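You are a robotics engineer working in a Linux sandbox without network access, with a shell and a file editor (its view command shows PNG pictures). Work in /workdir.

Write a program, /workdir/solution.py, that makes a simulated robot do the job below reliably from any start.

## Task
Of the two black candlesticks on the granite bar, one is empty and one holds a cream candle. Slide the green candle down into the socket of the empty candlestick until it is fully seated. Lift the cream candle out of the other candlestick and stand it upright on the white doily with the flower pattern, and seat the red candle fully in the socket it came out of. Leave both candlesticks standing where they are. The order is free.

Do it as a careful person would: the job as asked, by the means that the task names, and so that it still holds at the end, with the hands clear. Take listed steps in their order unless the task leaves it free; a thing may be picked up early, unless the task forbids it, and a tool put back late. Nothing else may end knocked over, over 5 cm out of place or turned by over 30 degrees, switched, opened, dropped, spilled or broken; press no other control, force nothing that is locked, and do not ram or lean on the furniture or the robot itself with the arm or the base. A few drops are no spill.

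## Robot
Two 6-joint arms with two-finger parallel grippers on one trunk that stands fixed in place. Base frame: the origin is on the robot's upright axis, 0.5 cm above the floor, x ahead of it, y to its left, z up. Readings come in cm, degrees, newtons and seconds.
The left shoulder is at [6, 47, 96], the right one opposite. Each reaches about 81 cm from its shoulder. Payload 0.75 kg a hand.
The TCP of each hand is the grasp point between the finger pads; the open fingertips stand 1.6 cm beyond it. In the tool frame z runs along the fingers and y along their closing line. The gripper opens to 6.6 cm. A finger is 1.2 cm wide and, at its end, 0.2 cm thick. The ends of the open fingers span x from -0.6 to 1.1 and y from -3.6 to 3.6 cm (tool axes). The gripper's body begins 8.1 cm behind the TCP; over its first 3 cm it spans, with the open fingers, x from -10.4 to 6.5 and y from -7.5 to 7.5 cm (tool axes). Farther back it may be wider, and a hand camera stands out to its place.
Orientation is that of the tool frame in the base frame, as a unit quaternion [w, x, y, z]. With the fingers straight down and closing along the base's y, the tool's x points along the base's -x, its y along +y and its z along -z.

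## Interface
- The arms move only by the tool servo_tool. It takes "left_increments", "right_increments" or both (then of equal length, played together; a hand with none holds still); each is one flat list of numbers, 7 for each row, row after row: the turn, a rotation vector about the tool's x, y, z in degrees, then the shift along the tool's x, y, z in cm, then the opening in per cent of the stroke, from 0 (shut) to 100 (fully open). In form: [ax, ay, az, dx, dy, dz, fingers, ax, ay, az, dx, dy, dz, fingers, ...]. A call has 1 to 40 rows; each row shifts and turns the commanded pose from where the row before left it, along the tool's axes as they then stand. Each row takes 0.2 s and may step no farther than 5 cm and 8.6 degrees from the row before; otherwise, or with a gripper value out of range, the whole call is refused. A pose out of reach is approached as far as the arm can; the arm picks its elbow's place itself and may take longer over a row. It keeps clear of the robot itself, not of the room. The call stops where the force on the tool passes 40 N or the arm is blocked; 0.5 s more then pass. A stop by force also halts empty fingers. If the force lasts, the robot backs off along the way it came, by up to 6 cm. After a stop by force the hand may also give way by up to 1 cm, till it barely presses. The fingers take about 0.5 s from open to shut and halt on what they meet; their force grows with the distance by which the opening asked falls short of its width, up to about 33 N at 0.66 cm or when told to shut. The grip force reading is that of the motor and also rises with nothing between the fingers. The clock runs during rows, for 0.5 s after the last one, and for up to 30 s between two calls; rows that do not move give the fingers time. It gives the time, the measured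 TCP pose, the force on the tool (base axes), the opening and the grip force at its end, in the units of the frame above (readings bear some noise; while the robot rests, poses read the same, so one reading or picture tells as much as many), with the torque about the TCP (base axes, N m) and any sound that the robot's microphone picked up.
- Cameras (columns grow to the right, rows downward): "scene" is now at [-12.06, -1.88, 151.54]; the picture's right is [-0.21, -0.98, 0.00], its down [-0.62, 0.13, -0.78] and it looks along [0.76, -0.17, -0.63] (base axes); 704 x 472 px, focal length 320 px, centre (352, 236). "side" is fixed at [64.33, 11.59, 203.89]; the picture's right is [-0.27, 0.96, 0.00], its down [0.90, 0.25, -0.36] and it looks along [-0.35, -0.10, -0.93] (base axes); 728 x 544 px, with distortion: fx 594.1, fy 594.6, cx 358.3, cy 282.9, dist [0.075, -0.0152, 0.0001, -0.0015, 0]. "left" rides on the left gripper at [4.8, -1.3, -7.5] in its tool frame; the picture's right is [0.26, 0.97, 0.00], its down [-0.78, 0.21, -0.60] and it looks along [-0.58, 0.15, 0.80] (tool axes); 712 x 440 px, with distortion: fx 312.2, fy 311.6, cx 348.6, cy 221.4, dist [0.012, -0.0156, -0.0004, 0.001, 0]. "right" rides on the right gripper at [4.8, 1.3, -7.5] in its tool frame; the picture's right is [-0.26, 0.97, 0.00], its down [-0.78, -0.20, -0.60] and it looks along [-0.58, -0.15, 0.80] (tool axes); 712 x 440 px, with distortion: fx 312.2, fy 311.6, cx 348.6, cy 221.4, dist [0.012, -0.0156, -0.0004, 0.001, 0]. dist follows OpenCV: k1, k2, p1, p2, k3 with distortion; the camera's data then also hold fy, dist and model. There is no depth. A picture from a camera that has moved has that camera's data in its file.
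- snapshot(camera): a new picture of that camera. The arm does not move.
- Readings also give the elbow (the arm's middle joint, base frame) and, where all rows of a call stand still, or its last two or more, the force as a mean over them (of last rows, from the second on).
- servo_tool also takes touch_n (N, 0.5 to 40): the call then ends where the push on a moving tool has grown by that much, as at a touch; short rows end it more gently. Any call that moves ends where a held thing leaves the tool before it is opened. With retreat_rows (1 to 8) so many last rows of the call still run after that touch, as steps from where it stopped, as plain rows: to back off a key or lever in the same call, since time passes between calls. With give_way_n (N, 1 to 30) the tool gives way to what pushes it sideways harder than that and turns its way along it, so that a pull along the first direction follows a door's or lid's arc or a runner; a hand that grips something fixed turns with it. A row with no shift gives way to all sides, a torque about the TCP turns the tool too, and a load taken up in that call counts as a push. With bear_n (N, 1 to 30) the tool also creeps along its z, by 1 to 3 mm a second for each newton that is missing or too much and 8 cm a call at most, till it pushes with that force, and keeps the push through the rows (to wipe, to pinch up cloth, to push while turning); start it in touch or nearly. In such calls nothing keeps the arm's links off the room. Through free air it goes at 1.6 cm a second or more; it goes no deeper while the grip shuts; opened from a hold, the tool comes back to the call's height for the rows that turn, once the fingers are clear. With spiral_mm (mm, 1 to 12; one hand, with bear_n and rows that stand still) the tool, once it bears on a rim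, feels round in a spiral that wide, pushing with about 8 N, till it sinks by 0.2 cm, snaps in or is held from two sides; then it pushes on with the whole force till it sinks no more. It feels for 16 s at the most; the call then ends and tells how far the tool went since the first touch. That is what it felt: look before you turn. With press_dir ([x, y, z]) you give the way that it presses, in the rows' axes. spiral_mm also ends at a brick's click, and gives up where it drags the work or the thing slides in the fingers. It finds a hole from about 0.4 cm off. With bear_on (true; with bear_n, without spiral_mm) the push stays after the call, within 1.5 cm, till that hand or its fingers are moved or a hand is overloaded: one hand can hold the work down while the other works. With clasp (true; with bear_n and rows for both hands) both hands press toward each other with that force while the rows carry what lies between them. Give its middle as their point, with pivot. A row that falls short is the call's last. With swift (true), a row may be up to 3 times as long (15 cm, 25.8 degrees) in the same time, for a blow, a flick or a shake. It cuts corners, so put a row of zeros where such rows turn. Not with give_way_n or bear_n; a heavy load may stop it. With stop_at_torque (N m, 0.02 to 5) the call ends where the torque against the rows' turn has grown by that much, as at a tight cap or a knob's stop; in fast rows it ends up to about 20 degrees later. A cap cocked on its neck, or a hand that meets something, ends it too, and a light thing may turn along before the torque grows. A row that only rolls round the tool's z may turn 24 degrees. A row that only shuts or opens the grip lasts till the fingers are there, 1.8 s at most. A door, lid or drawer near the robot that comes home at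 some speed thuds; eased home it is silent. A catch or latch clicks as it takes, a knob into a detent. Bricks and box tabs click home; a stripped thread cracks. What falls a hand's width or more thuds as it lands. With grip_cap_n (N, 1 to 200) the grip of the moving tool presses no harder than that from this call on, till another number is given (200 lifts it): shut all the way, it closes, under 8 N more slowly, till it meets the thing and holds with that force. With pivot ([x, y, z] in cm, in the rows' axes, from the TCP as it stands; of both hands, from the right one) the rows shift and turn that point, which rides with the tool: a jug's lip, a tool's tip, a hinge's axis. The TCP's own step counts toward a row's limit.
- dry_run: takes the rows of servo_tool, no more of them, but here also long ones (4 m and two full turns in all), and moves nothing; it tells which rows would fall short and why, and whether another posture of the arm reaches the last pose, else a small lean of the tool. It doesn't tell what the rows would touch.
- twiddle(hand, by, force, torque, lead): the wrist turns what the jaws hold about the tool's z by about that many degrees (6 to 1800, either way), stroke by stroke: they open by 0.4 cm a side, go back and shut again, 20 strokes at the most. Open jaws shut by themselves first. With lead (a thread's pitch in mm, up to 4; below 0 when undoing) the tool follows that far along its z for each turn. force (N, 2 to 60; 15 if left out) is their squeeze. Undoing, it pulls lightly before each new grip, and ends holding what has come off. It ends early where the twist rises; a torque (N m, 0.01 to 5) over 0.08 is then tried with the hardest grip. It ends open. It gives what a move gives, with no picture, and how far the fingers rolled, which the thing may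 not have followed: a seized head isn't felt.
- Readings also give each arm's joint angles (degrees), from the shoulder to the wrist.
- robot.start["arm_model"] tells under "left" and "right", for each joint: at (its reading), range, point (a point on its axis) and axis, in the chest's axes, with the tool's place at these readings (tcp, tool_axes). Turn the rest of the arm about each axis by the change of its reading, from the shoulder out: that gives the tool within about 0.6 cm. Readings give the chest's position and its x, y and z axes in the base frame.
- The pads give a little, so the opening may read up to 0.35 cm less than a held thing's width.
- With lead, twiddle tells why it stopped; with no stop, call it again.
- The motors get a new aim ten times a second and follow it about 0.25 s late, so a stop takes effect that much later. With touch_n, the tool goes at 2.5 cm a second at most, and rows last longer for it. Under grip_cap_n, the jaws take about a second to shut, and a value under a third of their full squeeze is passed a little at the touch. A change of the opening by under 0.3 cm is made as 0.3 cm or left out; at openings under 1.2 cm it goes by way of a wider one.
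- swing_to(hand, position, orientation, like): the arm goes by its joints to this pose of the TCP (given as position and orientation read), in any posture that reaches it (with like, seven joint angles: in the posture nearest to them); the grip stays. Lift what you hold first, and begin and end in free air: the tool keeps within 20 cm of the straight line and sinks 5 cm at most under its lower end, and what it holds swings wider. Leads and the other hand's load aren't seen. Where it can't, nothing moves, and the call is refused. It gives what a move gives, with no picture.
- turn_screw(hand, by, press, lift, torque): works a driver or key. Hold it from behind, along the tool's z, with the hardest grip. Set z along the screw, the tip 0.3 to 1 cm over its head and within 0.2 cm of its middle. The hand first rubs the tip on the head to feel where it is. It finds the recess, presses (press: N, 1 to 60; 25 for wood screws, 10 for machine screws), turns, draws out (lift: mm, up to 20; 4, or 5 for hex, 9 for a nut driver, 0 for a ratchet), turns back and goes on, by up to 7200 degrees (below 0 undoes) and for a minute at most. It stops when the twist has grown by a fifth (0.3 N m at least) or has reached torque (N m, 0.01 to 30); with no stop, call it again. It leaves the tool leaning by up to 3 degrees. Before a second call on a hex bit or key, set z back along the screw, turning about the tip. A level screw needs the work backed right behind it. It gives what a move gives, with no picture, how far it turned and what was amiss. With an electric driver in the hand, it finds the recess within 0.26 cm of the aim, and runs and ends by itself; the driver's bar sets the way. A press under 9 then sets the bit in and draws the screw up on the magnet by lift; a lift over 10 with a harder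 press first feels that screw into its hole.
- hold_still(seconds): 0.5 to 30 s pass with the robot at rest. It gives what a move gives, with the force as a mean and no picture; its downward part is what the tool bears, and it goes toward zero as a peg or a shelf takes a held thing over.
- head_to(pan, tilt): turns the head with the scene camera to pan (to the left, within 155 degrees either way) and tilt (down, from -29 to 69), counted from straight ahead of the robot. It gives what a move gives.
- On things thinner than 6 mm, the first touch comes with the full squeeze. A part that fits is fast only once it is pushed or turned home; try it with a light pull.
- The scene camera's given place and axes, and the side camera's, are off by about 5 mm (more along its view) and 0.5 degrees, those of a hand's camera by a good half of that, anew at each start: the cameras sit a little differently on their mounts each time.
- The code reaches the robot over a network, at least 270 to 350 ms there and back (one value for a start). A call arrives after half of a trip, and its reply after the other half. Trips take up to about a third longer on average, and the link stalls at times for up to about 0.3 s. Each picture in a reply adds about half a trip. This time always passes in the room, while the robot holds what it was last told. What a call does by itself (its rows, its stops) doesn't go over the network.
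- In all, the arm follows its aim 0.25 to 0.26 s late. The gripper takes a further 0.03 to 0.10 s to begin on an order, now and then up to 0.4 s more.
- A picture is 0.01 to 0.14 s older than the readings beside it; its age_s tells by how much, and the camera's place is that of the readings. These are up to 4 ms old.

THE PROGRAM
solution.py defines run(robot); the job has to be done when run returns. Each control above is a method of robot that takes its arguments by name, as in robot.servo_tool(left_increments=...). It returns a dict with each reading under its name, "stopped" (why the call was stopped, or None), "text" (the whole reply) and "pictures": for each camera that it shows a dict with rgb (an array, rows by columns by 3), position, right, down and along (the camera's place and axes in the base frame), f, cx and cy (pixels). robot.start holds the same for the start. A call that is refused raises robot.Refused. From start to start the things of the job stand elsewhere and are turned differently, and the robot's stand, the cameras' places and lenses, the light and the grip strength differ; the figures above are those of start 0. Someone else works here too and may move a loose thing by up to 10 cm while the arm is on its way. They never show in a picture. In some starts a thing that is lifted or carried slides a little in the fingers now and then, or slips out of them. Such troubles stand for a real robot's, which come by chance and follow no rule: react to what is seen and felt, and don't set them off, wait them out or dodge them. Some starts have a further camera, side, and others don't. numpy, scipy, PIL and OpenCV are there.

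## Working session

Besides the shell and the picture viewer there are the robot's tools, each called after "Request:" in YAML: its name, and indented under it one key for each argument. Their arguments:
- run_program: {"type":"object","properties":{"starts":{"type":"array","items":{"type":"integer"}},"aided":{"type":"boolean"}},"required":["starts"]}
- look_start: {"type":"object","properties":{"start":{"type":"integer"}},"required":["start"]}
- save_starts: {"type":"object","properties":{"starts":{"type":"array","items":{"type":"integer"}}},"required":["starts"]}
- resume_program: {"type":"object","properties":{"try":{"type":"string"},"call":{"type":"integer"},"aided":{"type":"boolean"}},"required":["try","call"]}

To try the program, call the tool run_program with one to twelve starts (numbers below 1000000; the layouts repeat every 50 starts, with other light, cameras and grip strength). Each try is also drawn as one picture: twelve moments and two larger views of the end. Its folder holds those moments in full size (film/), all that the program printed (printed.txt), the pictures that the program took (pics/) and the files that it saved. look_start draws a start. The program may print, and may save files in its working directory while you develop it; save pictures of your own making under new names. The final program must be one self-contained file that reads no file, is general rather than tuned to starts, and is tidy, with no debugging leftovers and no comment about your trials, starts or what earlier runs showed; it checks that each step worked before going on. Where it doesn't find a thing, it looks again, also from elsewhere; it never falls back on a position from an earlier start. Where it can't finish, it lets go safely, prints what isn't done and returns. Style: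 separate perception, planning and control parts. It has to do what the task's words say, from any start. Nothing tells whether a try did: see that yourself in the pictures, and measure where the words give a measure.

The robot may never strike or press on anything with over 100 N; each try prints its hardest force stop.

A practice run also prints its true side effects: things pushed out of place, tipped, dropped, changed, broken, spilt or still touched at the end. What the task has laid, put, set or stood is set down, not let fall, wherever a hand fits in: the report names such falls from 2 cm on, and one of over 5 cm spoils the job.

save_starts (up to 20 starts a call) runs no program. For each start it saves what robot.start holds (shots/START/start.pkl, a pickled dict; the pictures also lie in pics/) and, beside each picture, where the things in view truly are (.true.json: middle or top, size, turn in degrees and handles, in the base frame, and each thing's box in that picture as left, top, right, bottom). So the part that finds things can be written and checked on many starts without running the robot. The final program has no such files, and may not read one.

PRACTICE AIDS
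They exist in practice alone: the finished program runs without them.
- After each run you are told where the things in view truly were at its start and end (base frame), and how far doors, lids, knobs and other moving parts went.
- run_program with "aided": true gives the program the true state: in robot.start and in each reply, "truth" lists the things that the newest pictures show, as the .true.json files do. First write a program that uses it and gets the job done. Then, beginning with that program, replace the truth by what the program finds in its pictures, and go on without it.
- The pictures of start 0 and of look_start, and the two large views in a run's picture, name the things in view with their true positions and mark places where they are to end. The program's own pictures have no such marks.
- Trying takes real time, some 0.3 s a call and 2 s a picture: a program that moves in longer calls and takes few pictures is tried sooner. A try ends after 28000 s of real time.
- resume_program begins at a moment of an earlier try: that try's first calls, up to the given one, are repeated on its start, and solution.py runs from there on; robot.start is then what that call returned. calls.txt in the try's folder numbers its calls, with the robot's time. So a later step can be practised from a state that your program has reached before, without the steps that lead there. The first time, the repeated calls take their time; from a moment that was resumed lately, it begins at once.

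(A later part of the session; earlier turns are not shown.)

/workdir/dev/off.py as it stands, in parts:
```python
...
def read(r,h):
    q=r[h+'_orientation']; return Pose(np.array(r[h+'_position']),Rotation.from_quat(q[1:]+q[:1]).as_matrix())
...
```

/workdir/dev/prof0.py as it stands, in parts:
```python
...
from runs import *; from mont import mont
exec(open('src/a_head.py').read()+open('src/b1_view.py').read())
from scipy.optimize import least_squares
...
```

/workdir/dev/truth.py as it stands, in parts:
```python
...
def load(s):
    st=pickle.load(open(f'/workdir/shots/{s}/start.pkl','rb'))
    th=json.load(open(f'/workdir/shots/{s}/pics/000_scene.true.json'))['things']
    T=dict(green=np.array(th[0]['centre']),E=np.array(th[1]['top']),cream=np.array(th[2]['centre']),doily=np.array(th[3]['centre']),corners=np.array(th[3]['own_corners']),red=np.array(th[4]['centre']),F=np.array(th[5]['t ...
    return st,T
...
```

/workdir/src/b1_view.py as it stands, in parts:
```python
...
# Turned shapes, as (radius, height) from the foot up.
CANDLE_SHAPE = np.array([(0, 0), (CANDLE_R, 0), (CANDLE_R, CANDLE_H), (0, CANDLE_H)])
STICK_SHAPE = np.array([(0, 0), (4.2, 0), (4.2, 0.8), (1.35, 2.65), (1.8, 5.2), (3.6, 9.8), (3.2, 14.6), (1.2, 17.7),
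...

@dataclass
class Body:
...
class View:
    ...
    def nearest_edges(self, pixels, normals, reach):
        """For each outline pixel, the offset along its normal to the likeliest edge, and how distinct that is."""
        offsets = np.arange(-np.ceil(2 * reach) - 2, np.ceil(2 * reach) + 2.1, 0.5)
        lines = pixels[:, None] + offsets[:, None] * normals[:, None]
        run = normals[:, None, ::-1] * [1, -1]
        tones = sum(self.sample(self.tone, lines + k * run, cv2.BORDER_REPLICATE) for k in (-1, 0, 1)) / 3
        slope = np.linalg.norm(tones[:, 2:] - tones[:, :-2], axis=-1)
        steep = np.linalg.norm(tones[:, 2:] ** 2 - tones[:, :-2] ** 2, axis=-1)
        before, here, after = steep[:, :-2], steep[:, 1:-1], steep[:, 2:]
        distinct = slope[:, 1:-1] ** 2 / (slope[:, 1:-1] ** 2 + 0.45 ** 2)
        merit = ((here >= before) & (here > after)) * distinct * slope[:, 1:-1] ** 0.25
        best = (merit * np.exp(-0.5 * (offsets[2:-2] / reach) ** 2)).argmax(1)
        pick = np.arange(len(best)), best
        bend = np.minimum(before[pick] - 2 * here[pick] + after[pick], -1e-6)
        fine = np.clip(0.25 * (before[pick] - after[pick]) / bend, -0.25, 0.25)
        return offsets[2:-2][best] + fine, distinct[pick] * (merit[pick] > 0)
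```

```bash
cd /workdir && cat src/x_aided.py src/z_dev.py && cat dev/truth.py dev/runs.py dev/off.py dev/prof.py
```

```text
from types import SimpleNamespace as NS
def run(robot):
    st=robot.start; S=NS(r=st)
    def truth():
        th=S.r['truth']; c=[t for t in th if t['name']=='votive candle']; k=[t for t in th if t['name']=='candlestick socket']; d=[t for t in th if t['name']=='lace doily'][0]
        cc=np.array(d['own_corners']); ex=unit((cc[1]-cc[0])*[1,1,0])
        return NS(candles={n:np.array(t['centre'])-2.75*UP for n,t in zip(['green','cream','red'],c)},tilt={n:t['tilt'] for n,t in zip(['green','cream','red'],c)},sticks={n:np.array(t['top'])-SEAT_H*UP for n,t in zip(['empty','full'],k)},doily=Pose(np.array(d['centre']),np.column_stack([ex,np.cross(UP,ex),UP])))
    def read(h):
        q=S.r[h+'_orientation']; return Pose(np.array(S.r[h+'_position']),Rotation.from_quat(q[1:]+q[:1]).as_matrix())
    links={h:Linkage(h,st) for h in['left','right']}; cmd={h:read(h) for h in links}; home=dict(cmd); grip={h:100 for h in links}
    def follow(h,poses,cm=2.5,deg=6,**k):
        rows=[]
        for P in poses:
            for p,R in zip(*cmd[h].steps_to(P,cm,deg)):
                rows.append([*np.degrees(rotation_vector(cmd[h].R.T@R)),*(cmd[h].R.T@(p-cmd[h].p)),grip[h]]); cmd[h]=Pose(p,R)
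        for i in range(0,len(rows),40):
            S.r=robot.servo_tool(**{h+'_increments':[float(x) for r in rows[i:i+40] for x in r]},**k)
            if S.r['stopped']: cmd[h]=read(h); return
    def snap(h,tag,cams=None):
        NOTE(tag,side=h)
        for c in cams or [h]: robot.snapshot(camera=c)
    def tell(h,col,tag):
        w=truth(); P=read(h); NOTE('cmd',side=h,p=cmd[h].p,R=cmd[h].R,col=col,label=tag)
        print(col,tag,'lag',np.round(cmd[h].p-P.p,2),np.round(np.degrees(links[h].joints(cmd[h])-links[h].joints(P)),2),'candle-tcp',np.round(w.candles[col]+GRIP_H*UP-P.p,2),'tilt',w.tilt[col],'w',S.r[h+'_grip_width'],S.r[h+'_finger_force'],'F',S.r[h+'_wrist_force'])
    S.r=robot.head_to(pan=-3,tilt=42); snap('left','survey',['scene'])
    for col,src,tg in [('green',None,'empty'),('cream','full',None),('red',None,'full')]:
        w=truth(); goals=[(w.sticks[tg]+SEAT_H*UP,0)] if tg else doily_spots(w)
        p=plan_transfer(links,w,col,src,goals,tg); h=p.side; L=links[h]; print(p)
        R0=tool_axes(p.take_heading,p.pitch); R1=tool_axes(p.put_heading,p.pitch)
        G=lambda: Pose(truth().candles[col]+GRIP_H*UP,R0)
        follow(h,plan_route(L,Room(w),cmd[h],G().shifted(-9*R0[:,2]),False)[1]); snap(h,col+' pre9'); tell(h,col,'pre9')
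        follow(h,[G().shifted(-4.5*R0[:,2])],1.5); snap(h,col+' pre4'); tell(h,col,'pre4')
        follow(h,[G()],1); snap(h,col+' at',[h,'scene']); tell(h,col,'at')
        grip[h]=0; follow(h,[cmd[h]]); snap(h,col+' shut'); tell(h,col,'shut')
        for k in range(4): follow(h,[cmd[h].shifted(1.2*UP)],.6); tell(h,col,'lift%d'%k)
        snap(h,col+' lifted'); S.r=robot.hold_still(seconds=2); tell(h,col,'held')
        goal=lambda: truth().sticks[tg]+SEAT_H*UP if tg else p.goal
        g1=goal()+(GRIP_H+LIFT)*UP+(socket_view_shift(L,R1) if tg else 0)
        follow(h,plan_route(L,Room(truth(),(col,)),cmd[h],Pose(g1,R1),True)[1]); snap(h,col+' view'); tell(h,col,'view')
        for dz in [4,2.6,2.0,1.0,0.3,0]:
            if S.r[h+'_grip_width']<4: break
            follow(h,[cmd[h].shifted(goal()+dz*UP-truth().candles[col])],1 if dz==4 else .4); tell(h,col,'dz %.1f err %s'%(dz,np.round(truth().candles[col]-goal(),2)))
            if dz in(2.6,0): snap(h,col+' hover%.1f'%dz,[h,'scene'])
        grip[h]=100; follow(h,[cmd[h]]); snap(h,col+' open'); tell(h,col,'open')
        follow(h,[cmd[h].shifted(-9*R1[:,2])],1); snap(h,col+' back'); print(col,'END',np.round(truth().candles[col]-goal(),2),truth().tilt[col])
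        if col!='cream': follow(h,plan_route(L,Room(truth()),cmd[h],home[h],False)[1])
    snap('left','final',['scene'])


# ---- development wrapper
_run = run
def run(robot):
    import pickle, traceback
    log = []
    def slim(r):
        r = dict(r); r.pop('text', None)
        r['pictures'] = {c: {k: v for k, v in p.items() if k != 'rgb'} for c, p in (r.get('pictures') or {}).items()}
        if 'truth' in r: r['truth'] = [t for t in r['truth'] if 'magnet' not in t['name']]
        return r
    class Spy:
        Refused = robot.Refused
        start = robot.start
        def __getattr__(self, name):
            def call(**k):
                r = getattr(robot, name)(**k)
                log.append((name, k, slim(r)))
                if r.get('stopped'): print('   STOPPED', r['stopped'])
                extra = [l for l in r.get('text','').split('\n') if any(w in l.lower() for w in ('sound', 'heard', 'thud', 'click', 'micro'))]
                if extra: print('   SOUND', extra)
                return r
            return call
    def note(tag, **k): log.append(('note', tag, k))
    globals()['NOTE'] = note
    log.append(('start', {}, slim(robot.start)))
    try:
        _run(Spy())
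    except Exception:
        print(traceback.format_exc())
        raise
    finally:
        pickle.dump(log, open('log.pkl', 'wb'))
import json,pickle,glob,numpy as np
def load(s):
    st=pickle.load(open(f'/workdir/shots/{s}/start.pkl','rb'))
    th=json.load(open(f'/workdir/shots/{s}/pics/000_scene.true.json'))['things']
    T=dict(green=np.array(th[0]['centre']),E=np.array(th[1]['top']),cream=np.array(th[2]['centre']),doily=np.array(th[3]['centre']),corners=np.array(th[3]['own_corners']),red=np.array(th[4]['centre']),F=np.array(th[5]['top']),z=th[0]['foot_top_z'][0],all=th)
    return st,T
if __name__=='__main__':
  for s in range(40):
    st,T=load(s)
    d=lambda a,b:np.linalg.norm(T[a][:2]-T[b][:2])
    L=np.array([6,47]);R=np.array([6,-47])
    c=T['corners'];yaw=np.degrees(np.arctan2(*(c[1]-c[0])[1::-1]))
    print(s,'side' in st['pictures'],'z',T['z'],'yaw %.0f'%yaw,'G',T['green'][:2],'E',T['E'][:2],'F',T['F'][:2],'R',T['red'][:2],'D',T['doily'][:2],'GE %.0f GF %.0f EF %.0f RF %.0f RE %.0f'%(d('green','E'),d('green','F'),d('E','F'),d('red','F'),d('red','E')),'| L: G %.0f E %.0f F %.0f'%tuple(np.linalg.norm(T[k][:2]-L) for k in ['green','E','F']),'R: G %.0f F %.0f R %.0f D %.0f'%tuple(np.linalg.norm(T[k][:2]-R) for k in ['green','F','red','doily']))
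import pickle,glob,os,cv2,numpy as np
def load_run(d):
    """list of dicts for each snapshot"""
    log=pickle.load(open(d+'/log.pkl','rb'))
    files=sorted((f for f in glob.glob(d+'/pics/*.png') if not os.path.basename(f).startswith('000_')),key=lambda f:int(os.path.basename(f).split('_')[0]))
    out=[];tag='';last=log[0][2];note={}
    for name,k,r in log:
        if name=='note':
            if k!='cmd': tag=k; note=r
        elif name=='snapshot':
            f=files.pop(0); assert k['camera'] in f,(f,k)
            out.append(dict(tag=tag,note=note,cam=k['camera'],file=f,pic=r['pictures'][k['camera']],truth=r.get('truth'),read=last))
        elif 'left_position' in r: last=r
    return log,out
def pic(s):
    p=dict(s['pic']); p['rgb']=cv2.imread(s['file'])[:,:,::-1].copy(); return p
if __name__=='__main__':
    import sys; from mont import mont
    log,S=load_run(sys.argv[1]); ims=[]
    idx=eval('np.r_[%s]'%sys.argv[2]) if len(sys.argv)>2 else range(len(S))
    for i in idx:
        if i>=len(S): break
        s=S[i]; im=cv2.imread(s['file']); im=(255*(im/255.)**.7).astype(np.uint8)
        if s['cam'] in('left','right'): im=im[::-1,::-1].copy()
        cv2.putText(im,'%d %s'%(i,s['tag']),(10,30),0,1,(0,255,255),2); ims.append(im)
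    c=int(sys.argv[3]) if len(sys.argv)>3 else 3
    cv2.imwrite('/workdir/dev/m.png',mont(ims,c,1500//c,930//c))
import sys; sys.path.insert(0,'/workdir/dev')
from runs import *; from mont import mont
exec(''.join(open('/workdir/src/'+f).read() for f in['a_head.py','b1_view.py','c_plan.py']))
np.set_printoptions(precision=2,suppress=True,linewidth=200)
def read(r,h):
    q=r[h+'_orientation']; return Pose(np.array(r[h+'_position']),Rotation.from_quat(q[1:]+q[:1]).as_matrix())
def fingers(tool,w):
    f=np.array([(1.1,-.3,2.1),(-1,-.3,2.1),(1.1,.6,2.1),(2.6,-.3,-4.3),(3.2,-.3,-5.6),(-2.2,-.3,-6.5),(2.6,2.2,-4.3),(3.2,2.2,-5.6),(-2.2,2.2,-6.5),(2,0,-7.5)])
    return [tool.apply((f+[0,w/2,0])*[1,s,1]) for s in(1,-1)]
def twisted(cam,x,c): R=rotation(x[3:]); return Pose(c+R@(cam.p-c)+x[:3],R@cam.R)
def outlines(v,cam,bodies,hid,spacing=3):
    out=[]; h=hid.copy()
    for b in sorted(bodies,key=lambda b:np.linalg.norm((b.foot-cam.p)[:2])-(b.shape is CANDLE_SHAPE)):
        P,px,n=v.outline(cam,b,h,spacing)
        if b.shape is CANDLE_SHAPE and b.foot[2]>105: k=P[:,2]>b.foot[2]+2.2; P,px,n=P[k],px[k],n[k]
        out.append((b,P,px,n)); h|=cv2.dilate(v.silhouette(cam,b),np.ones((5,5)))
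    return out
def refine(v,cam0,c,sig,x,bodies,hid,reaches=(6,4,3,2,1.5,1.2,1.2)):
    for reach in reaches:
        cam=twisted(cam0,x,c); O=outlines(v,cam,bodies,hid); P,px,n=[np.concatenate([o[i] for o in O]) for i in(1,2,3)]
        if len(P)<10: return x,0,None,O
        e,d=v.nearest_edges(px,n,reach)
        g=np.stack([((v.project(cam,P+.001*a)-px)*n).sum(1)/.001 for a in np.eye(3)],1); J=-np.c_[g,np.cross(P-c,g)]
        dx=np.zeros(6)
        for it in range(4):
            w=d/(1+((e-J@dx)/(.5*reach))**2)**2/2
            H=(J.T*w)@J+np.diag(1/sig**2); dx=np.linalg.solve(H,(J.T*w)@e-x/sig**2)
        x=x+dx
    return x,(d*np.exp(-.5*(e/.6)**2)).sum()/(len(e)+30),np.linalg.inv(H),O
def search(v,cam0,c,sig,bodies,hid):
    gx,gy=[cv2.Sobel(v.tone,cv2.CV_32F,*o)/8 for o in((1,0),(0,1))]; maps=[]
    for a in np.arange(8)*np.pi/8:
        m=np.maximum(np.linalg.norm(gx*np.cos(a)+gy*np.sin(a),axis=2)-np.linalg.norm(gy*np.cos(a)-gx*np.sin(a),axis=2),0).astype(np.float32); m=m*m/(m*m+.4); m[hid>0]=.1
        maps.append(cv2.GaussianBlur(cv2.dilate(m,np.ones((7,7))),(0,0),2))
    rng=np.random.default_rng(0); X=rng.standard_normal((6000,6))*sig*[.5,.5,.5,.8,.8,.8]; sc=[]
    v2=View.__new__(View); v2.__dict__=dict(v.__dict__); v2.centre=v.centre+60; v2.height+=120; v2.width+=120; v2.valid=np.ones((v2.height,v2.width),np.uint8)
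    O=outlines(v2,cam0,bodies,v2.valid*0,7); P,px,n=[np.concatenate([o[i] for o in O]) for i in(1,2,3)]
    if len(P)<10: return None
    b=np.round(np.arctan2(n[:,1],n[:,0])/np.pi*8).astype(int)%8; maps=np.pad(np.array(maps),((0,0),(1,1),(1,1)),constant_values=.2)
    R=rotation(X[:,3:]); Q=(P[None]-c-X[:,None,:3])@R+c; uv=np.round(v.project(cam0,Q)).astype(int)+1
    sc=maps[b[None],uv[...,1].clip(0,v.height+1),uv[...,0].clip(0,v.width+1)].mean(1)
    return max((refine(v,cam0,c,sig,X[i],bodies,hid) for i in np.argsort(-sc)[:4]),key=lambda r:r[1])
def draw(v,O,hid=None,flip=False):
    im=(255*(v.rgb[:,:,::-1]/255)**.6).astype(np.uint8).copy()
    if hid is not None: im[hid>0,0]=150
    for o in O:
        for p in o[2]: cv2.circle(im,tuple(np.round(p*4).astype(int).tolist()),4,(0,255,255),-1,shift=2)
    return im[::-1,::-1].copy() if flip else im
def bodies_of(truth):
    B=[Body(CANDLE_SHAPE,np.array(t['centre'])-2.75*UP) for t in truth if t['name']=='votive candle' and t['tilt']<8]
    return B+[Body(STICK_SHAPE,np.array(t['top'])-SEAT_H*UP) for t in truth if 'top' in t and t['top'][2]>105]
if __name__=='__main__':
  res=[];ims=[]
  for d in sys.argv[1:]:
    log,S=load_run(d)
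    for s in S:
        h=s['cam']
        if h=='scene' or not any(k in s['tag'] for k in('pre','back',' at')): continue
        v=View(pic(s)); T=read(s['read'],h); c=T.apply(np.array([0,0,-20.])); sig=np.r_[1,1,1,np.radians([3,3,3])]
        hid=v.cover(v.stated,fingers(T,s['read'][h+'_grip_width'])); B=bodies_of(s['truth'])
        r=search(v,v.stated,c,sig,B,hid)
        if r is None or r[2] is None: continue
        x,q,C,O=r; Tt=twisted(T,x,c)
        print(d[-7:],s['tag'].ljust(11),h[0],'q%.2f'%q,'wrist',x[:3],'rot(tool)',np.degrees(T.R.T@x[3:]),'sd',np.degrees(np.sqrt(np.diag(C)[3:].max())).round(2),'tcp',Tt.p-T.p,np.round(s['read'][h+'_joint angles'])[[1,3,4,5,6]])
        res.append(dict(s=s,x=x,c=c,C=C,q=q,d=d)); ims.append(draw(v,O,hid,True))
  pickle.dump(res,open('dev/off.pkl','wb')); cv2.imwrite('dev/m.png',mont(ims[::3][:12],3,500,310))
from off import *
import off
from truth import load
res=[r for r in pickle.load(open('dev/off.pkl','rb')) if r['q']>.42 and not ('start2' in r['d'] or 'start8' in r['d']) or (r['q']>.42 and 'red' not in r['s']['tag'])]
D=[]
for r in res:
    s=r['s']
    if 'cream at' in s['tag'] and ('start4' in r['d'] or 'start2' in r['d']): continue
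    v=View(pic(s)); del v.rgb; T=read(s['read'],s['cam'])
    D.append([v,r['c'],np.r_[1,1,1,np.radians([3,3,3])],r['x'],bodies_of(s['truth']),v.cover(v.stated,fingers(T,6.6))])
for k in range(0,40,2):
    st,T=load(k)
    for c in['scene','side']:
        v=View(st['pictures'][c]); sig=np.r_[.5,.5,.5,np.radians([.5,.5,.5])]; B=bodies_of(T['all']); hid=v.valid*0
        x=search(v,v.stated,v.stated.p,sig,B,hid)[0]; del v.rgb; D.append([v,v.stated.p,sig,x,B,hid])
print('scene/side err sd',np.std([d[3] for d in D[-40::2]],0)*[1,1,1,57,57,57],np.std([d[3] for d in D[-39::2]],0)*[1,1,1,57,57,57])
ns=len(STICK_SHAPE); N=2*ns+8+1; bias=0
for it in range(8):
    H=np.zeros((N,N)); b=np.zeros(N); qs=[]; reach=max(1.2,4-it*.6)
    for d in D:
        v,c,sig,x,B,hid=d
        x,q,C,O=refine(v,v.stated,c,sig,x,B,hid,(reach,reach)); d[3]=x; qs.append(q); cam=twisted(v.stated,x,c)
        Js=[];es=[];ws=[]
        for k,(body,P,px,n) in enumerate(outlines(v,cam,B,hid)):
            if len(P)==0: continue
            e,dd=v.nearest_edges(px,n,reach)
            g=np.stack([((v.project(cam,P+.001*a)-px)*n).sum(1)/.001 for a in np.eye(3)],1)
            L=P-body.foot; rh=np.c_[np.hypot(L[:,0],L[:,1]),L[:,2]]; out=unit(L*[1,1,0]); sh=body.shape; sg=np.diff(sh,axis=0)
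            t=(((rh[:,None]-sh[:-1])*sg).sum(-1)/(sg**2).sum(-1)).clip(0,1); i=np.linalg.norm(sh[:-1]+t[...,None]*sg-rh[:,None],axis=-1).argmin(1); t=t[np.arange(len(i)),i]
            J=np.zeros((len(P),N+6+15)); o=0 if sh is STICK_SHAPE else 2*ns; a=np.arange(len(P)); gr=(g*out).sum(1)
            for j,w in((i,1-t),(i+1,t)): J[a,o+2*j]+=w*gr; J[a,o+2*j+1]+=w*g[:,2]
            ti,to=[v.sample(v.tone,px+m*n).mean(-1) for m in(-2,2)]; J[:,N-1]=(to-ti)/(to+ti+1e-6)
            J[:,N:N+6]=-np.c_[g,np.cross(P-c,g)]; J[:,N+6+3*k:N+9+3*k]=g; e=e-bias*J[:,N-1]
            Js.append(J);es.append(e);ws.append(dd/(1+(e/(.5*reach))**2)**2)
        J,e,w=map(np.concatenate,(Js,es,ws)); A=(J.T*w)@J; r=(J.T*w)@e; A[N:,N:]+=np.diag(1/np.r_[sig,[.03]*15]**2); r[N:N+6]-=x/sig**2
        K=np.linalg.solve(A[N:,N:],A[N:,:N]).T; H+=A[:N,:N]-K@A[N:,:N]; b+=r[:N]-K@r[N:]
    pr=np.ones(N)*10; 
    for j in(0,1,3,2*ns-2,2*ns-1,2*ns,2*ns+1,2*ns+3,2*ns+6,2*ns+7): pr[j]=1e9
    dx=np.linalg.solve(H+np.diag(pr),b); STICK_SHAPE+=dx[:2*ns].reshape(-1,2); CANDLE_SHAPE+=dx[2*ns:-1].reshape(-1,2); bias+=dx[-1]
    STICK_SHAPE[-1,1]=STICK_SHAPE[-2,1]; CANDLE_SHAPE[-1,1]=CANDLE_SHAPE[-2,1]; STICK_SHAPE[-3,1]=STICK_SHAPE[-4,1]
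    print(it,np.mean(qs[:-40]).round(3),np.mean(qs[-40:]).round(3),round(bias,2))
print(STICK_SHAPE.round(2).tolist(),CANDLE_SHAPE.round(3).tolist())
```

```bash
cd /workdir && time python3 dev/prof.py
```

```text
scene/side err sd [0.37 0.19 0.28 0.2  0.31 0.22] [0.19 0.19 0.18 0.12 0.16 0.18]
0 0.534 0.572 -0.12
1 0.565 0.633 -0.27
2 0.599 0.648 -0.37
3 0.62 0.651 -0.43
4 0.624 0.653 -0.46
5 0.623 0.651 -0.48
6 0.622 0.648 -0.48
7 0.622 0.648 -0.48
[[0.0, -0.0], [4.01, -0.0], [3.97, 1.0], [1.49, 2.48], [1.96, 4.89], [3.76, 9.97], [3.26, 14.91], [1.2, 17.93], [1.95, 19.43], [0.79, 20.96], [0.76, 23.57], [4.45, 24.44], [4.46, 24.94], [3.32, 24.94], [3.37, 26.53], [0.0, 26.53]] [[-0.0, 0.0], [2.679, 0.0], [2.671, 5.397], [-0.0, 5.397]]
real	0m30.360s
user	0m43.519s
sys	0m0.994s
```

View /workdir/dev/m.png

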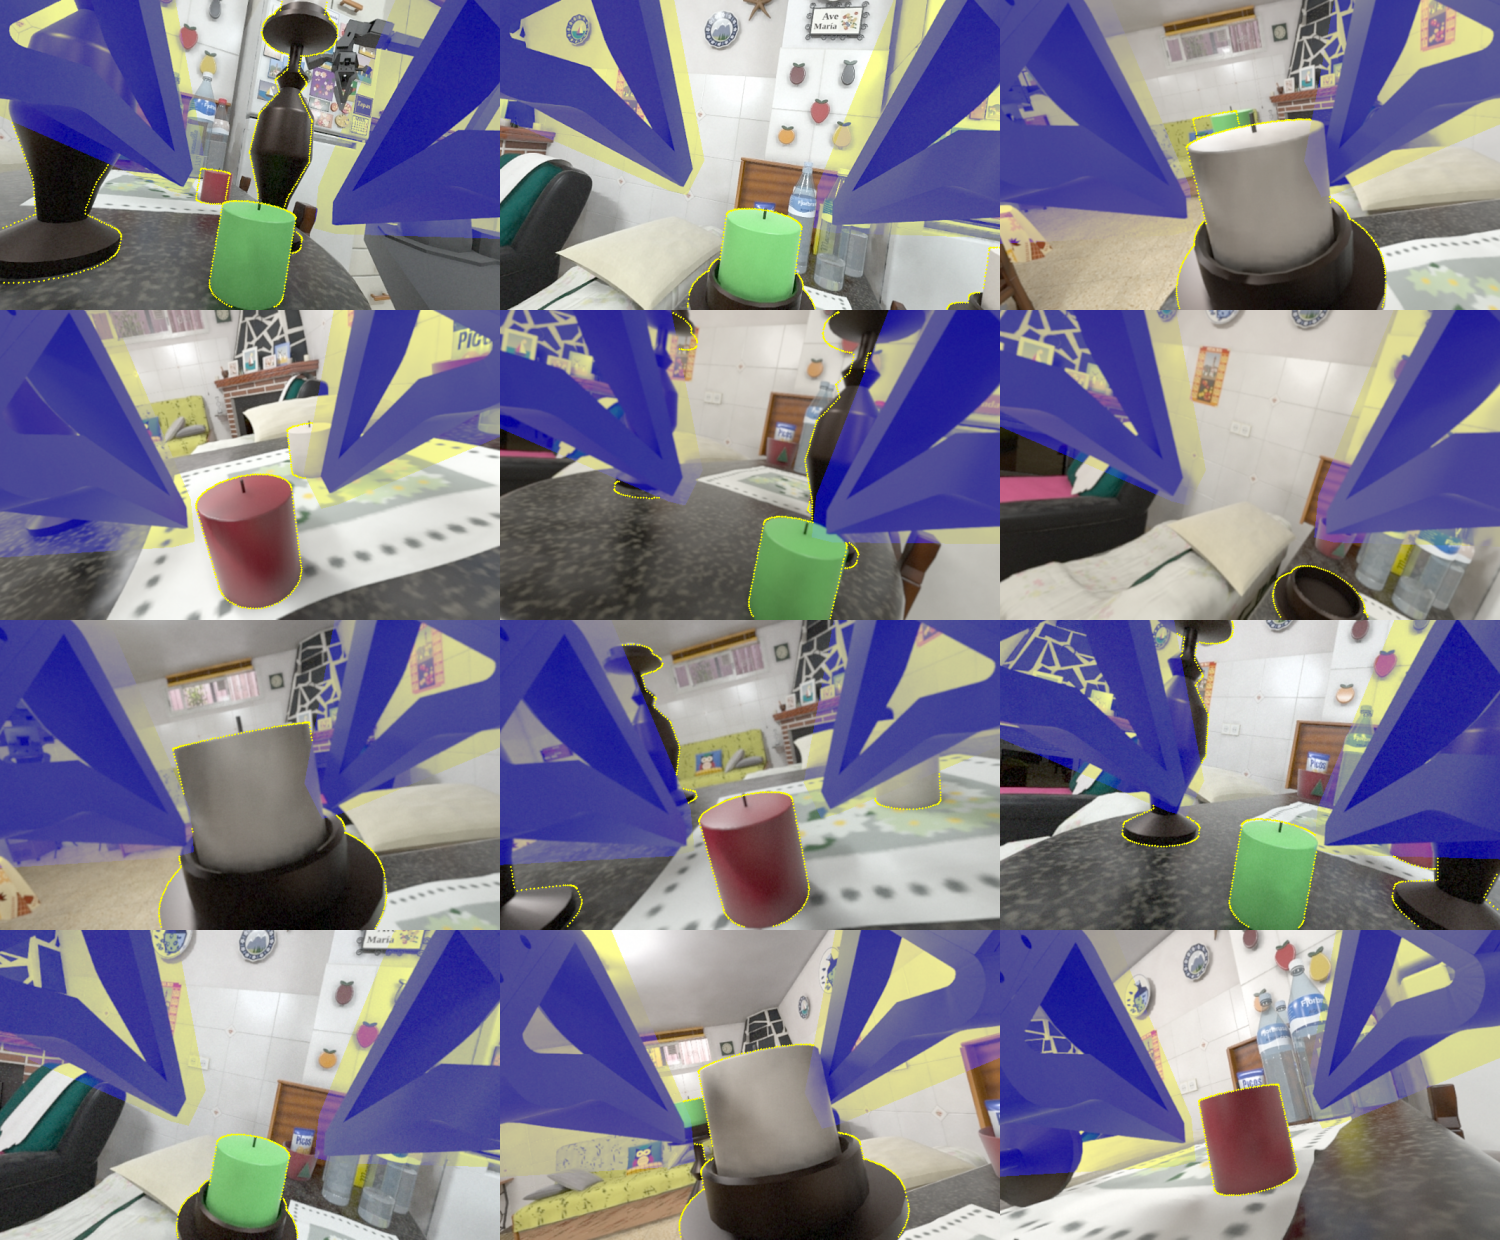

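```bash
cd /workdir && python3 - <<'E'
import re
s=open('src/b1_view.py').read()
a=s.index('CANDLE_SHAPE ='); b=s.index('@dataclass')
s=s[:a]+'''CANDLE_SHAPE = np.array([(0, 0), (2.68, 0), (2.68, 5.4), (0, 5.4)])
STICK_SHAPE = np.array([(0, 0), (4.0, 0), (4.0, 1.0), (1.49, 2.48), (1.96, 4.89), (3.76, 9.97), (3.26, 14.91),
                        (1.2, 17.93), (1.95, 19.43), (0.78, 20.96), (0.78, 23.57), (4.46, 24.44), (4.46, 24.94),
                        (3.36, 24.94), (3.36, 26.53), (0, 26.53)])


'''+s[b:]
s=s.replace('''        return offsets[2:-2][best] + fine, distinct[pick] * (merit[pick] > 0)''','''        inner, outer = (tones[pick[0], np.clip(best + k, 0, len(offsets) - 1)].mean(-1) for k in (-2, 6))
        glare = 0.48 * (outer - inner) / (outer + inner)
        return offsets[2:-2][best] + fine + glare, distinct[pick] * (merit[pick] > 0)''')
open('src/b1_view.py','w').write(s)
import sys; sys.path.insert(0,'dev')
from truth import load
for k in (0,1,2,3):
    st,T=load(k)
    for t in T['all'][:6]: print({a:b for a,b in t.items() if a not in('own_corners','box')})
    if k==1: break
E
time python3 dev/off.py runs/004_start0 runs/005_start{2,4,7,8}
```

```text
{'name': 'votive candle', 'centre': [38.5, 12.2, 89.2], 'size': [5.4, 5.4, 5.5], 'yaw': -164.0, 'tilt': 0, 'foot_top_z': [86.5, 92.0]}
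{'name': 'candlestick socket', 'top': [52.7, 11.6, 111.6], 'size': [6.0, 6.0], 'yaw': 58.0}
{'name': 'votive candle', 'centre': [36.3, -10.7, 114.4], 'size': [5.4, 5.4, 5.5], 'yaw': 125.0, 'tilt': 0, 'foot_top_z': [111.7, 117.2]}
{'name': 'lace doily', 'centre': [68.4, -14.0, 86.5], 'corners': [[91.9, -13.9, 86.5], [60.6, 7.9, 86.5], [43.9, -14.4, 86.5], [75.2, -36.2, 86.6]], 'top_z': 86.7, 'lies_open': 1.0}
{'name': 'votive candle', 'centre': [54.0, -16.5, 89.3], 'size': [5.4, 5.4, 5.5], 'yaw': -39.0, 'tilt': 0, 'foot_top_z': [86.5, 92.1]}
{'name': 'candlestick socket', 'top': [36.3, -10.7, 111.6], 'size': [6.0, 6.0], 'yaw': 125.0}
{'name': 'votive candle', 'centre': [49.2, -5.9, 90.2], 'size': [5.4, 5.4, 5.5], 'yaw': 124.0, 'tilt': 0, 'foot_top_z': [87.4, 92.9]}
{'name': 'candlestick socket', 'top': [51.0, 11.1, 112.6], 'size': [6.0, 6.0], 'yaw': 4.0}
{'name': 'votive candle', 'centre': [44.2, -15.7, 115.4], 'size': [5.4, 5.4, 5.5], 'yaw': -39.0, 'tilt': 0, 'foot_top_z': [112.6, 118.1]}
{'name': 'lace doily', 'centre': [70.9, -21.8, 87.5], 'corners': [[94.4, -21.7, 87.5], [63.1, 0.1, 87.5], [46.4, -22.2, 87.5], [77.8, -44.0, 87.6]], 'top_z': 87.7, 'lies_open': 1.0}
{'name': 'votive candle', 'centre': [56.5, -24.3, 90.2], 'size': [5.4, 5.4, 5.5], 'yaw': -39.0, 'tilt': 0, 'foot_top_z': [87.5, 93.0]}
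{'name': 'candlestick socket', 'top': [44.2, -15.7, 112.6], 'size': [6.0, 6.0], 'yaw': -39.0}
_start0 green pre9  l q0.76 wrist [-0.56  0.49 -0.41] rot(tool) [ 1.02  0.91 -0.91] sd 0.07 tcp [-0.88  0.23 -0.65] [ -4. 130. -74.  34. 100.]
_start0 green pre4  l q0.74 wrist [-0.55  0.48 -0.46] rot(tool) [ 0.88  0.82 -0.94] sd 0.08 tcp [-0.84  0.27 -0.69] [  5. 127. -84.  30. 109.]
_start0 green at    l q0.72 wrist [-0.56  0.49 -0.42] rot(tool) [ 0.67  0.9  -0.99] sd 0.15 tcp [-0.83  0.35 -0.67] [ 13. 122. -92.  27. 115.]
_start0 cream pre9  r q0.62 wrist [-0.77  0.4  -0.79] rot(tool) [ 0.96 -0.01 -2.21] sd 0.17 tcp [-0.51  0.19 -0.77] [-14.  84.  -1.  66.   0.]
_start0 cream pre4  r q0.67 wrist [-0.78  0.39 -0.81] rot(tool) [ 0.88  0.02 -2.32] sd 0.14 tcp [-0.54  0.19 -0.8 ] [-10.  86.  -1.  60.   0.]
_start0 cream at    r q0.56 wrist [-0.74  0.4  -0.78] rot(tool) [ 0.8   0.23 -2.13] sd 0.18 tcp [-0.56  0.18 -0.82] [-4. 87. -1. 54.  0.]
_start0 red pre9    r q0.29 wrist [-0.38  0.34  0.13] rot(tool) [-6.71 -0.71  3.98] sd 0.27 tcp [-1.73  2.23  0.47] [-80. 156.  31.  36. -32.]
_start0 red pre4    r q0.25 wrist [-0.03  0.6   0.61] rot(tool) [-7.57 -0.43 -0.77] sd 0.38 tcp [-1.64  2.69  0.77] [-68. 156.  10.  17. -11.]
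_start0 red at      r q0.41 wrist [ 0.06 -0.28 -0.08] rot(tool) [-0.48  1.11 -2.98] sd 0.56 tcp [-0.12 -0.22 -0.45] [-53. 156.  11.   4. -12.]
_start0 red back    r q0.49 wrist [-0.61 -0.23 -0.86] rot(tool) [ 0.78  0.3  -1.35] sd 0.34 tcp [-0.48 -0.48 -0.96] [-87. 145.  39.  59. -33.]
_start2 green pre9  l q0.62 wrist [0.86 0.25 0.03] rot(tool) [-0.83  1.18  1.03] sd 0.09 tcp [ 0.73  0.62 -0.28] [ 11. 113. -69.  32.  92.]
_start2 green pre4  l q0.56 wrist [ 0.84  0.34 -0.04] rot(tool) [-0.86  0.88  1.09] sd 0.11 tcp [ 0.77  0.69 -0.27] [ 18. 108. -74.  29.  96.]
_start2 green at    l q0.62 wrist [ 0.81  0.37 -0.02] rot(tool) [-0.86  0.7   0.93] sd 0.11 tcp [ 0.78  0.71 -0.2 ] [ 26. 101. -77.  26.  97.]
_start2 green back  l q0.66 wrist [ 0.31 -0.34  0.08] rot(tool) [0.08 0.58 0.48] sd 1.94 tcp [ 0.19 -0.3  -0.08] [ 6. 67. -1. 57.  1.]
_start2 cream pre9  r q0.72 wrist [-1.01 -0.38 -0.53] rot(tool) [-0.37 -2.41 -1.1 ] sd 0.16 tcp [-0.77  0.05  0.17] [-11.  92.  -2.  44.   1.]
_start2 cream pre4  r q0.69 wrist [-1.   -0.44 -0.49] rot(tool) [-0.28 -2.41 -0.98] sd 0.13 tcp [-0.75 -0.03  0.21] [-4. 90. -0. 40.  0.]
_start2 cream at    r q0.61 wrist [-1.01 -0.53 -0.48] rot(tool) [-0.15 -2.46 -1.01] sd 0.11 tcp [-0.72 -0.14  0.23] [ 2. 87. -0. 36.  0.]
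_start2 cream back  r q0.34 wrist [-0.07 -1.08 -0.51] rot(tool) [1.24 1.15 2.48] sd 0.67 tcp [ 0.1  -1.53 -0.85] [ 39.  73.  60.  40. -80.]
_start2 red pre9    r q0.66 wrist [-1.05  0.19 -0.42] rot(tool) [-0.25  2.44 -0.46] sd 1.16 tcp [-1.43  0.31 -1.18] [ 22. 106. -86.  50. 119.]
_start2 red pre4    r q0.68 wrist [-1.06  0.16 -0.61] rot(tool) [-0.1   2.1  -0.43] sd 1.95 tcp [-1.4   0.21 -1.26] [ 27. 102. -89.  47. 119.]
_start2 red at      r q0.64 wrist [-0.87  0.09 -0.22] rot(tool) [ 0.05  3.09 -0.22] sd 2.18 tcp [-1.37  0.11 -1.17] [ 34.  95. -91.  43. 119.]
_start4 green pre9  l q0.76 wrist [ 0.32 -0.53 -0.16] rot(tool) [1.14 0.79 3.72] sd 0.08 tcp [-0.09 -0.46 -0.4 ] [   4.  122.   84.   25. -104.]
_start4 green pre4  l q0.74 wrist [ 0.26 -0.55 -0.21] rot(tool) [1.13 0.53 3.79] sd 0.08 tcp [-0.14 -0.53 -0.37] [  12.  118.   94.   23. -111.]
_start4 green at    l q0.65 wrist [ 0.23 -0.53 -0.14] rot(tool) [1.18 0.5  3.82] sd 0.07 tcp [-0.19 -0.52 -0.3 ] [  20.  110.   98.   21. -114.]
_start4 green back  l q0.61 wrist [ 0.71 -0.42 -0.16] rot(tool) [-0.62  0.78  3.28] sd 0.29 tcp [ 0.76 -0.14 -0.38] [ 2. 71. -1. 52. -0.]
_start4 cream pre9  r q0.62 wrist [-0.14 -0.12 -0.23] rot(tool) [-1.13  0.11 -0.5 ] sd 0.18 tcp [-0.46  0.11 -0.25] [-8. 74. -1. 75. -0.]
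_start4 cream pre4  r q0.66 wrist [-0.05 -0.13 -0.23] rot(tool) [-1.11  0.12 -0.28] sd 0.14 tcp [-0.37  0.09 -0.25] [-5. 76. -0. 68. -0.]
_start4 cream at    r q0.61 wrist [-1.05  0.78 -0.22] rot(tool) [2.89 0.23 4.86] sd 0.27 tcp [-0.33  0.07 -0.27] [-1. 79. -0. 62. -0.]
_start4 cream back  r q0.57 wrist [ 0.21 -0.13  0.13] rot(tool) [-0.47  0.47  1.2 ] sd 2.19 tcp [ 0.01 -0.07  0.03] [ 29.  74.  16.  40. -25.]
_start4 red pre9    r q0.67 wrist [ 0.02 -0.35 -0.05] rot(tool) [-0.81 -0.29  0.49] sd 0.3 tcp [-0.11 -0.08  0.01] [  3. 109.  17.  36. -29.]
_start4 red pre4    r q0.71 wrist [ 0.   -0.4  -0.15] rot(tool) [-0.67 -0.4   0.76] sd 0.3 tcp [-0.08 -0.15 -0.07] [  8. 108.  18.  31. -30.]
_start4 red at      r q0.59 wrist [ 0.02 -0.37 -0.13] rot(tool) [-0.46 -0.26  0.88] sd 0.24 tcp [-0.03 -0.2  -0.08] [ 16. 105.  20.  26. -31.]
_start4 red back    r q0.56 wrist [-0.13 -0.09 -0.19] rot(tool) [-1.19  0.14 -0.81] sd 0.09 tcp [-0.48  0.13 -0.22] [-2. 64. -0. 84. -0.]
_start7 green pre9  l q0.36 wrist [ 1.55  0.55 -0.85] rot(tool) [-3.48  0.53 -4.71] sd 0.18 tcp [ 2.1   1.64 -1.  ] [ -6. 130. -63.  35.  90.]
_start7 green pre4  l q0.60 wrist [ 2.03 -0.04 -0.14] rot(tool) [-4.21  1.59 -4.52] sd 0.18 tcp [ 2.51  1.4  -0.54] [  2. 128. -72.  30.  97.]
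_start7 green at    l q0.36 wrist [ 1.62  0.58 -0.  ] rot(tool) [-3.86  1.71 -4.89] sd 0.21 tcp [ 2.03  1.9  -0.52] [  8. 122. -82.  26. 105.]
_start7 green back  l q0.33 wrist [ 0.26 -0.06 -0.39] rot(tool) [ 1.16  0.05 -2.04] sd 1.86 tcp [ 0.05 -0.41 -0.39] [ -2.  69.  10.  68. -13.]
_start7 cream pre9  r q0.61 wrist [ 0.46 -0.15 -0.06] rot(tool) [-1.16  0.95  0.24] sd 0.17 tcp [-0.  -0.1 -0.3] [-2. 76. -2. 59.  1.]
_start7 cream pre4  r q0.60 wrist [ 0.15  0.06 -0.09] rot(tool) [-0.06  0.91  1.37] sd 0.25 tcp [ 0.01 -0.1  -0.32] [ 3. 75. -1. 54.  0.]
_start7 cream at    r q0.54 wrist [ 0.29 -0.07 -0.06] rot(tool) [-0.23  0.88  1.18] sd 2.37 tcp [ 0.11 -0.2  -0.29] [ 9. 74. -1. 50.  0.]
_start7 cream back  r q0.52 wrist [ 0.58 -0.17  0.21] rot(tool) [-0.21  1.27  2.32] sd 2.03 tcp [ 0.27 -0.27 -0.1 ] [ 33.  79.  14.  24. -18.]
_start7 red pre9    r q0.60 wrist [ 0.51 -0.57  0.01] rot(tool) [-1.24 -0.67  1.12] sd 0.1 tcp [ 0.21 -0.21  0.18] [ 12. 103.  44.  35. -66.]
_start7 red pre4    r q0.60 wrist [ 0.52 -0.54 -0.03] rot(tool) [-1.12 -0.73  1.12] sd 0.09 tcp [ 0.27 -0.19  0.16] [ 19. 100.  47.  31. -68.]
_start7 red at      r q0.59 wrist [ 0.48 -0.48 -0.12] rot(tool) [-0.88 -0.77  1.02] sd 0.08 tcp [ 0.3  -0.17  0.07] [ 26.  95.  49.  28. -69.]
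_start7 red back    r q0.53 wrist [ 0.48 -0.28 -0.02] rot(tool) [-1.45  0.92  0.  ] sd 0.11 tcp [-0.07 -0.19 -0.23] [ 4. 63. -0. 72.  0.]
_start8 green pre9  l q0.73 wrist [-0.79 -0.5  -0.11] rot(tool) [-2.58 -0.22  0.8 ] sd 0.06 tcp [ 0.1  -0.33 -0.04] [ -8. 126.  41.  38. -68.]
_start8 green pre4  l q0.69 wrist [-0.83 -0.56 -0.18] rot(tool) [-2.58 -0.23  0.93] sd 0.07 tcp [ 0.05 -0.39 -0.11] [ -1. 126.  47.  30. -72.]
_start8 green at    l q0.65 wrist [-0.91 -0.58 -0.26] rot(tool) [-2.74 -0.17  0.97] sd 0.09 tcp [ 0.03 -0.38 -0.2 ] [  7. 123.  54.  25. -78.]
_start8 green back  l q0.63 wrist [-0.71 -0.3  -0.07] rot(tool) [-1.1  -2.17  0.01] sd 0.37 tcp [-0.01 -0.38  0.41] [ 6. 60.  0. 77. -1.]
_start8 cream pre9  r q0.70 wrist [-0.38  0.42 -0.02] rot(tool) [ 1.8   1.51 -6.83] sd 0.18 tcp [-0.05 -0.25 -0.36] [-2. 76. -1. 60.  1.]
_start8 cream pre4  r q0.68 wrist [-0.44  0.5  -0.02] rot(tool) [ 1.75  1.58 -7.06] sd 0.14 tcp [-0.14 -0.18 -0.37] [ 3. 75. -1. 55.  1.]
_start8 cream at    r q0.53 wrist [-0.51  0.48  0.04] rot(tool) [ 1.51  1.58 -7.25] sd 0.14 tcp [-0.27 -0.15 -0.33] [ 8. 74. -1. 51.  1.]
_start8 cream back  r q0.49 wrist [-0.41  1.29  0.22] rot(tool) [-0.46  2.59 -7.17] sd 1.92 tcp [-0.9   1.01 -0.5 ] [ 32.  84.  45.  17. -53.]
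_start8 red pre9    r q0.54 wrist [-0.69  0.56 -0.18] rot(tool) [-1.71 -2.39 -5.19] sd 0.45 tcp [-0.34  1.13  0.59] [ 19. 107. -83.  58. 121.]
_start8 red pre4    r q0.59 wrist [-0.64  0.84 -0.17] rot(tool) [-1.3  -2.22 -6.37] sd 0.3 tcp [-0.32  1.28  0.54] [ 23. 103. -86.  54. 122.]
_start8 red at      r q0.38 wrist [-0.31  0.75  0.69] rot(tool) [-1.5  -0.74 -5.76] sd 0.38 tcp [-0.18  1.27  0.93] [ 29.  98. -89.  50. 122.]
_start8 red back    r q0.43 wrist [-0.55  0.11 -0.75] rot(tool) [-1.18  2.53 -4.81] sd 1.41 tcp [-1.02 -0.15 -1.56] [ 37.  60.  63.  47. -77.]
real	0m26.614s
user	0m25.572s
sys	0m1.360s
```

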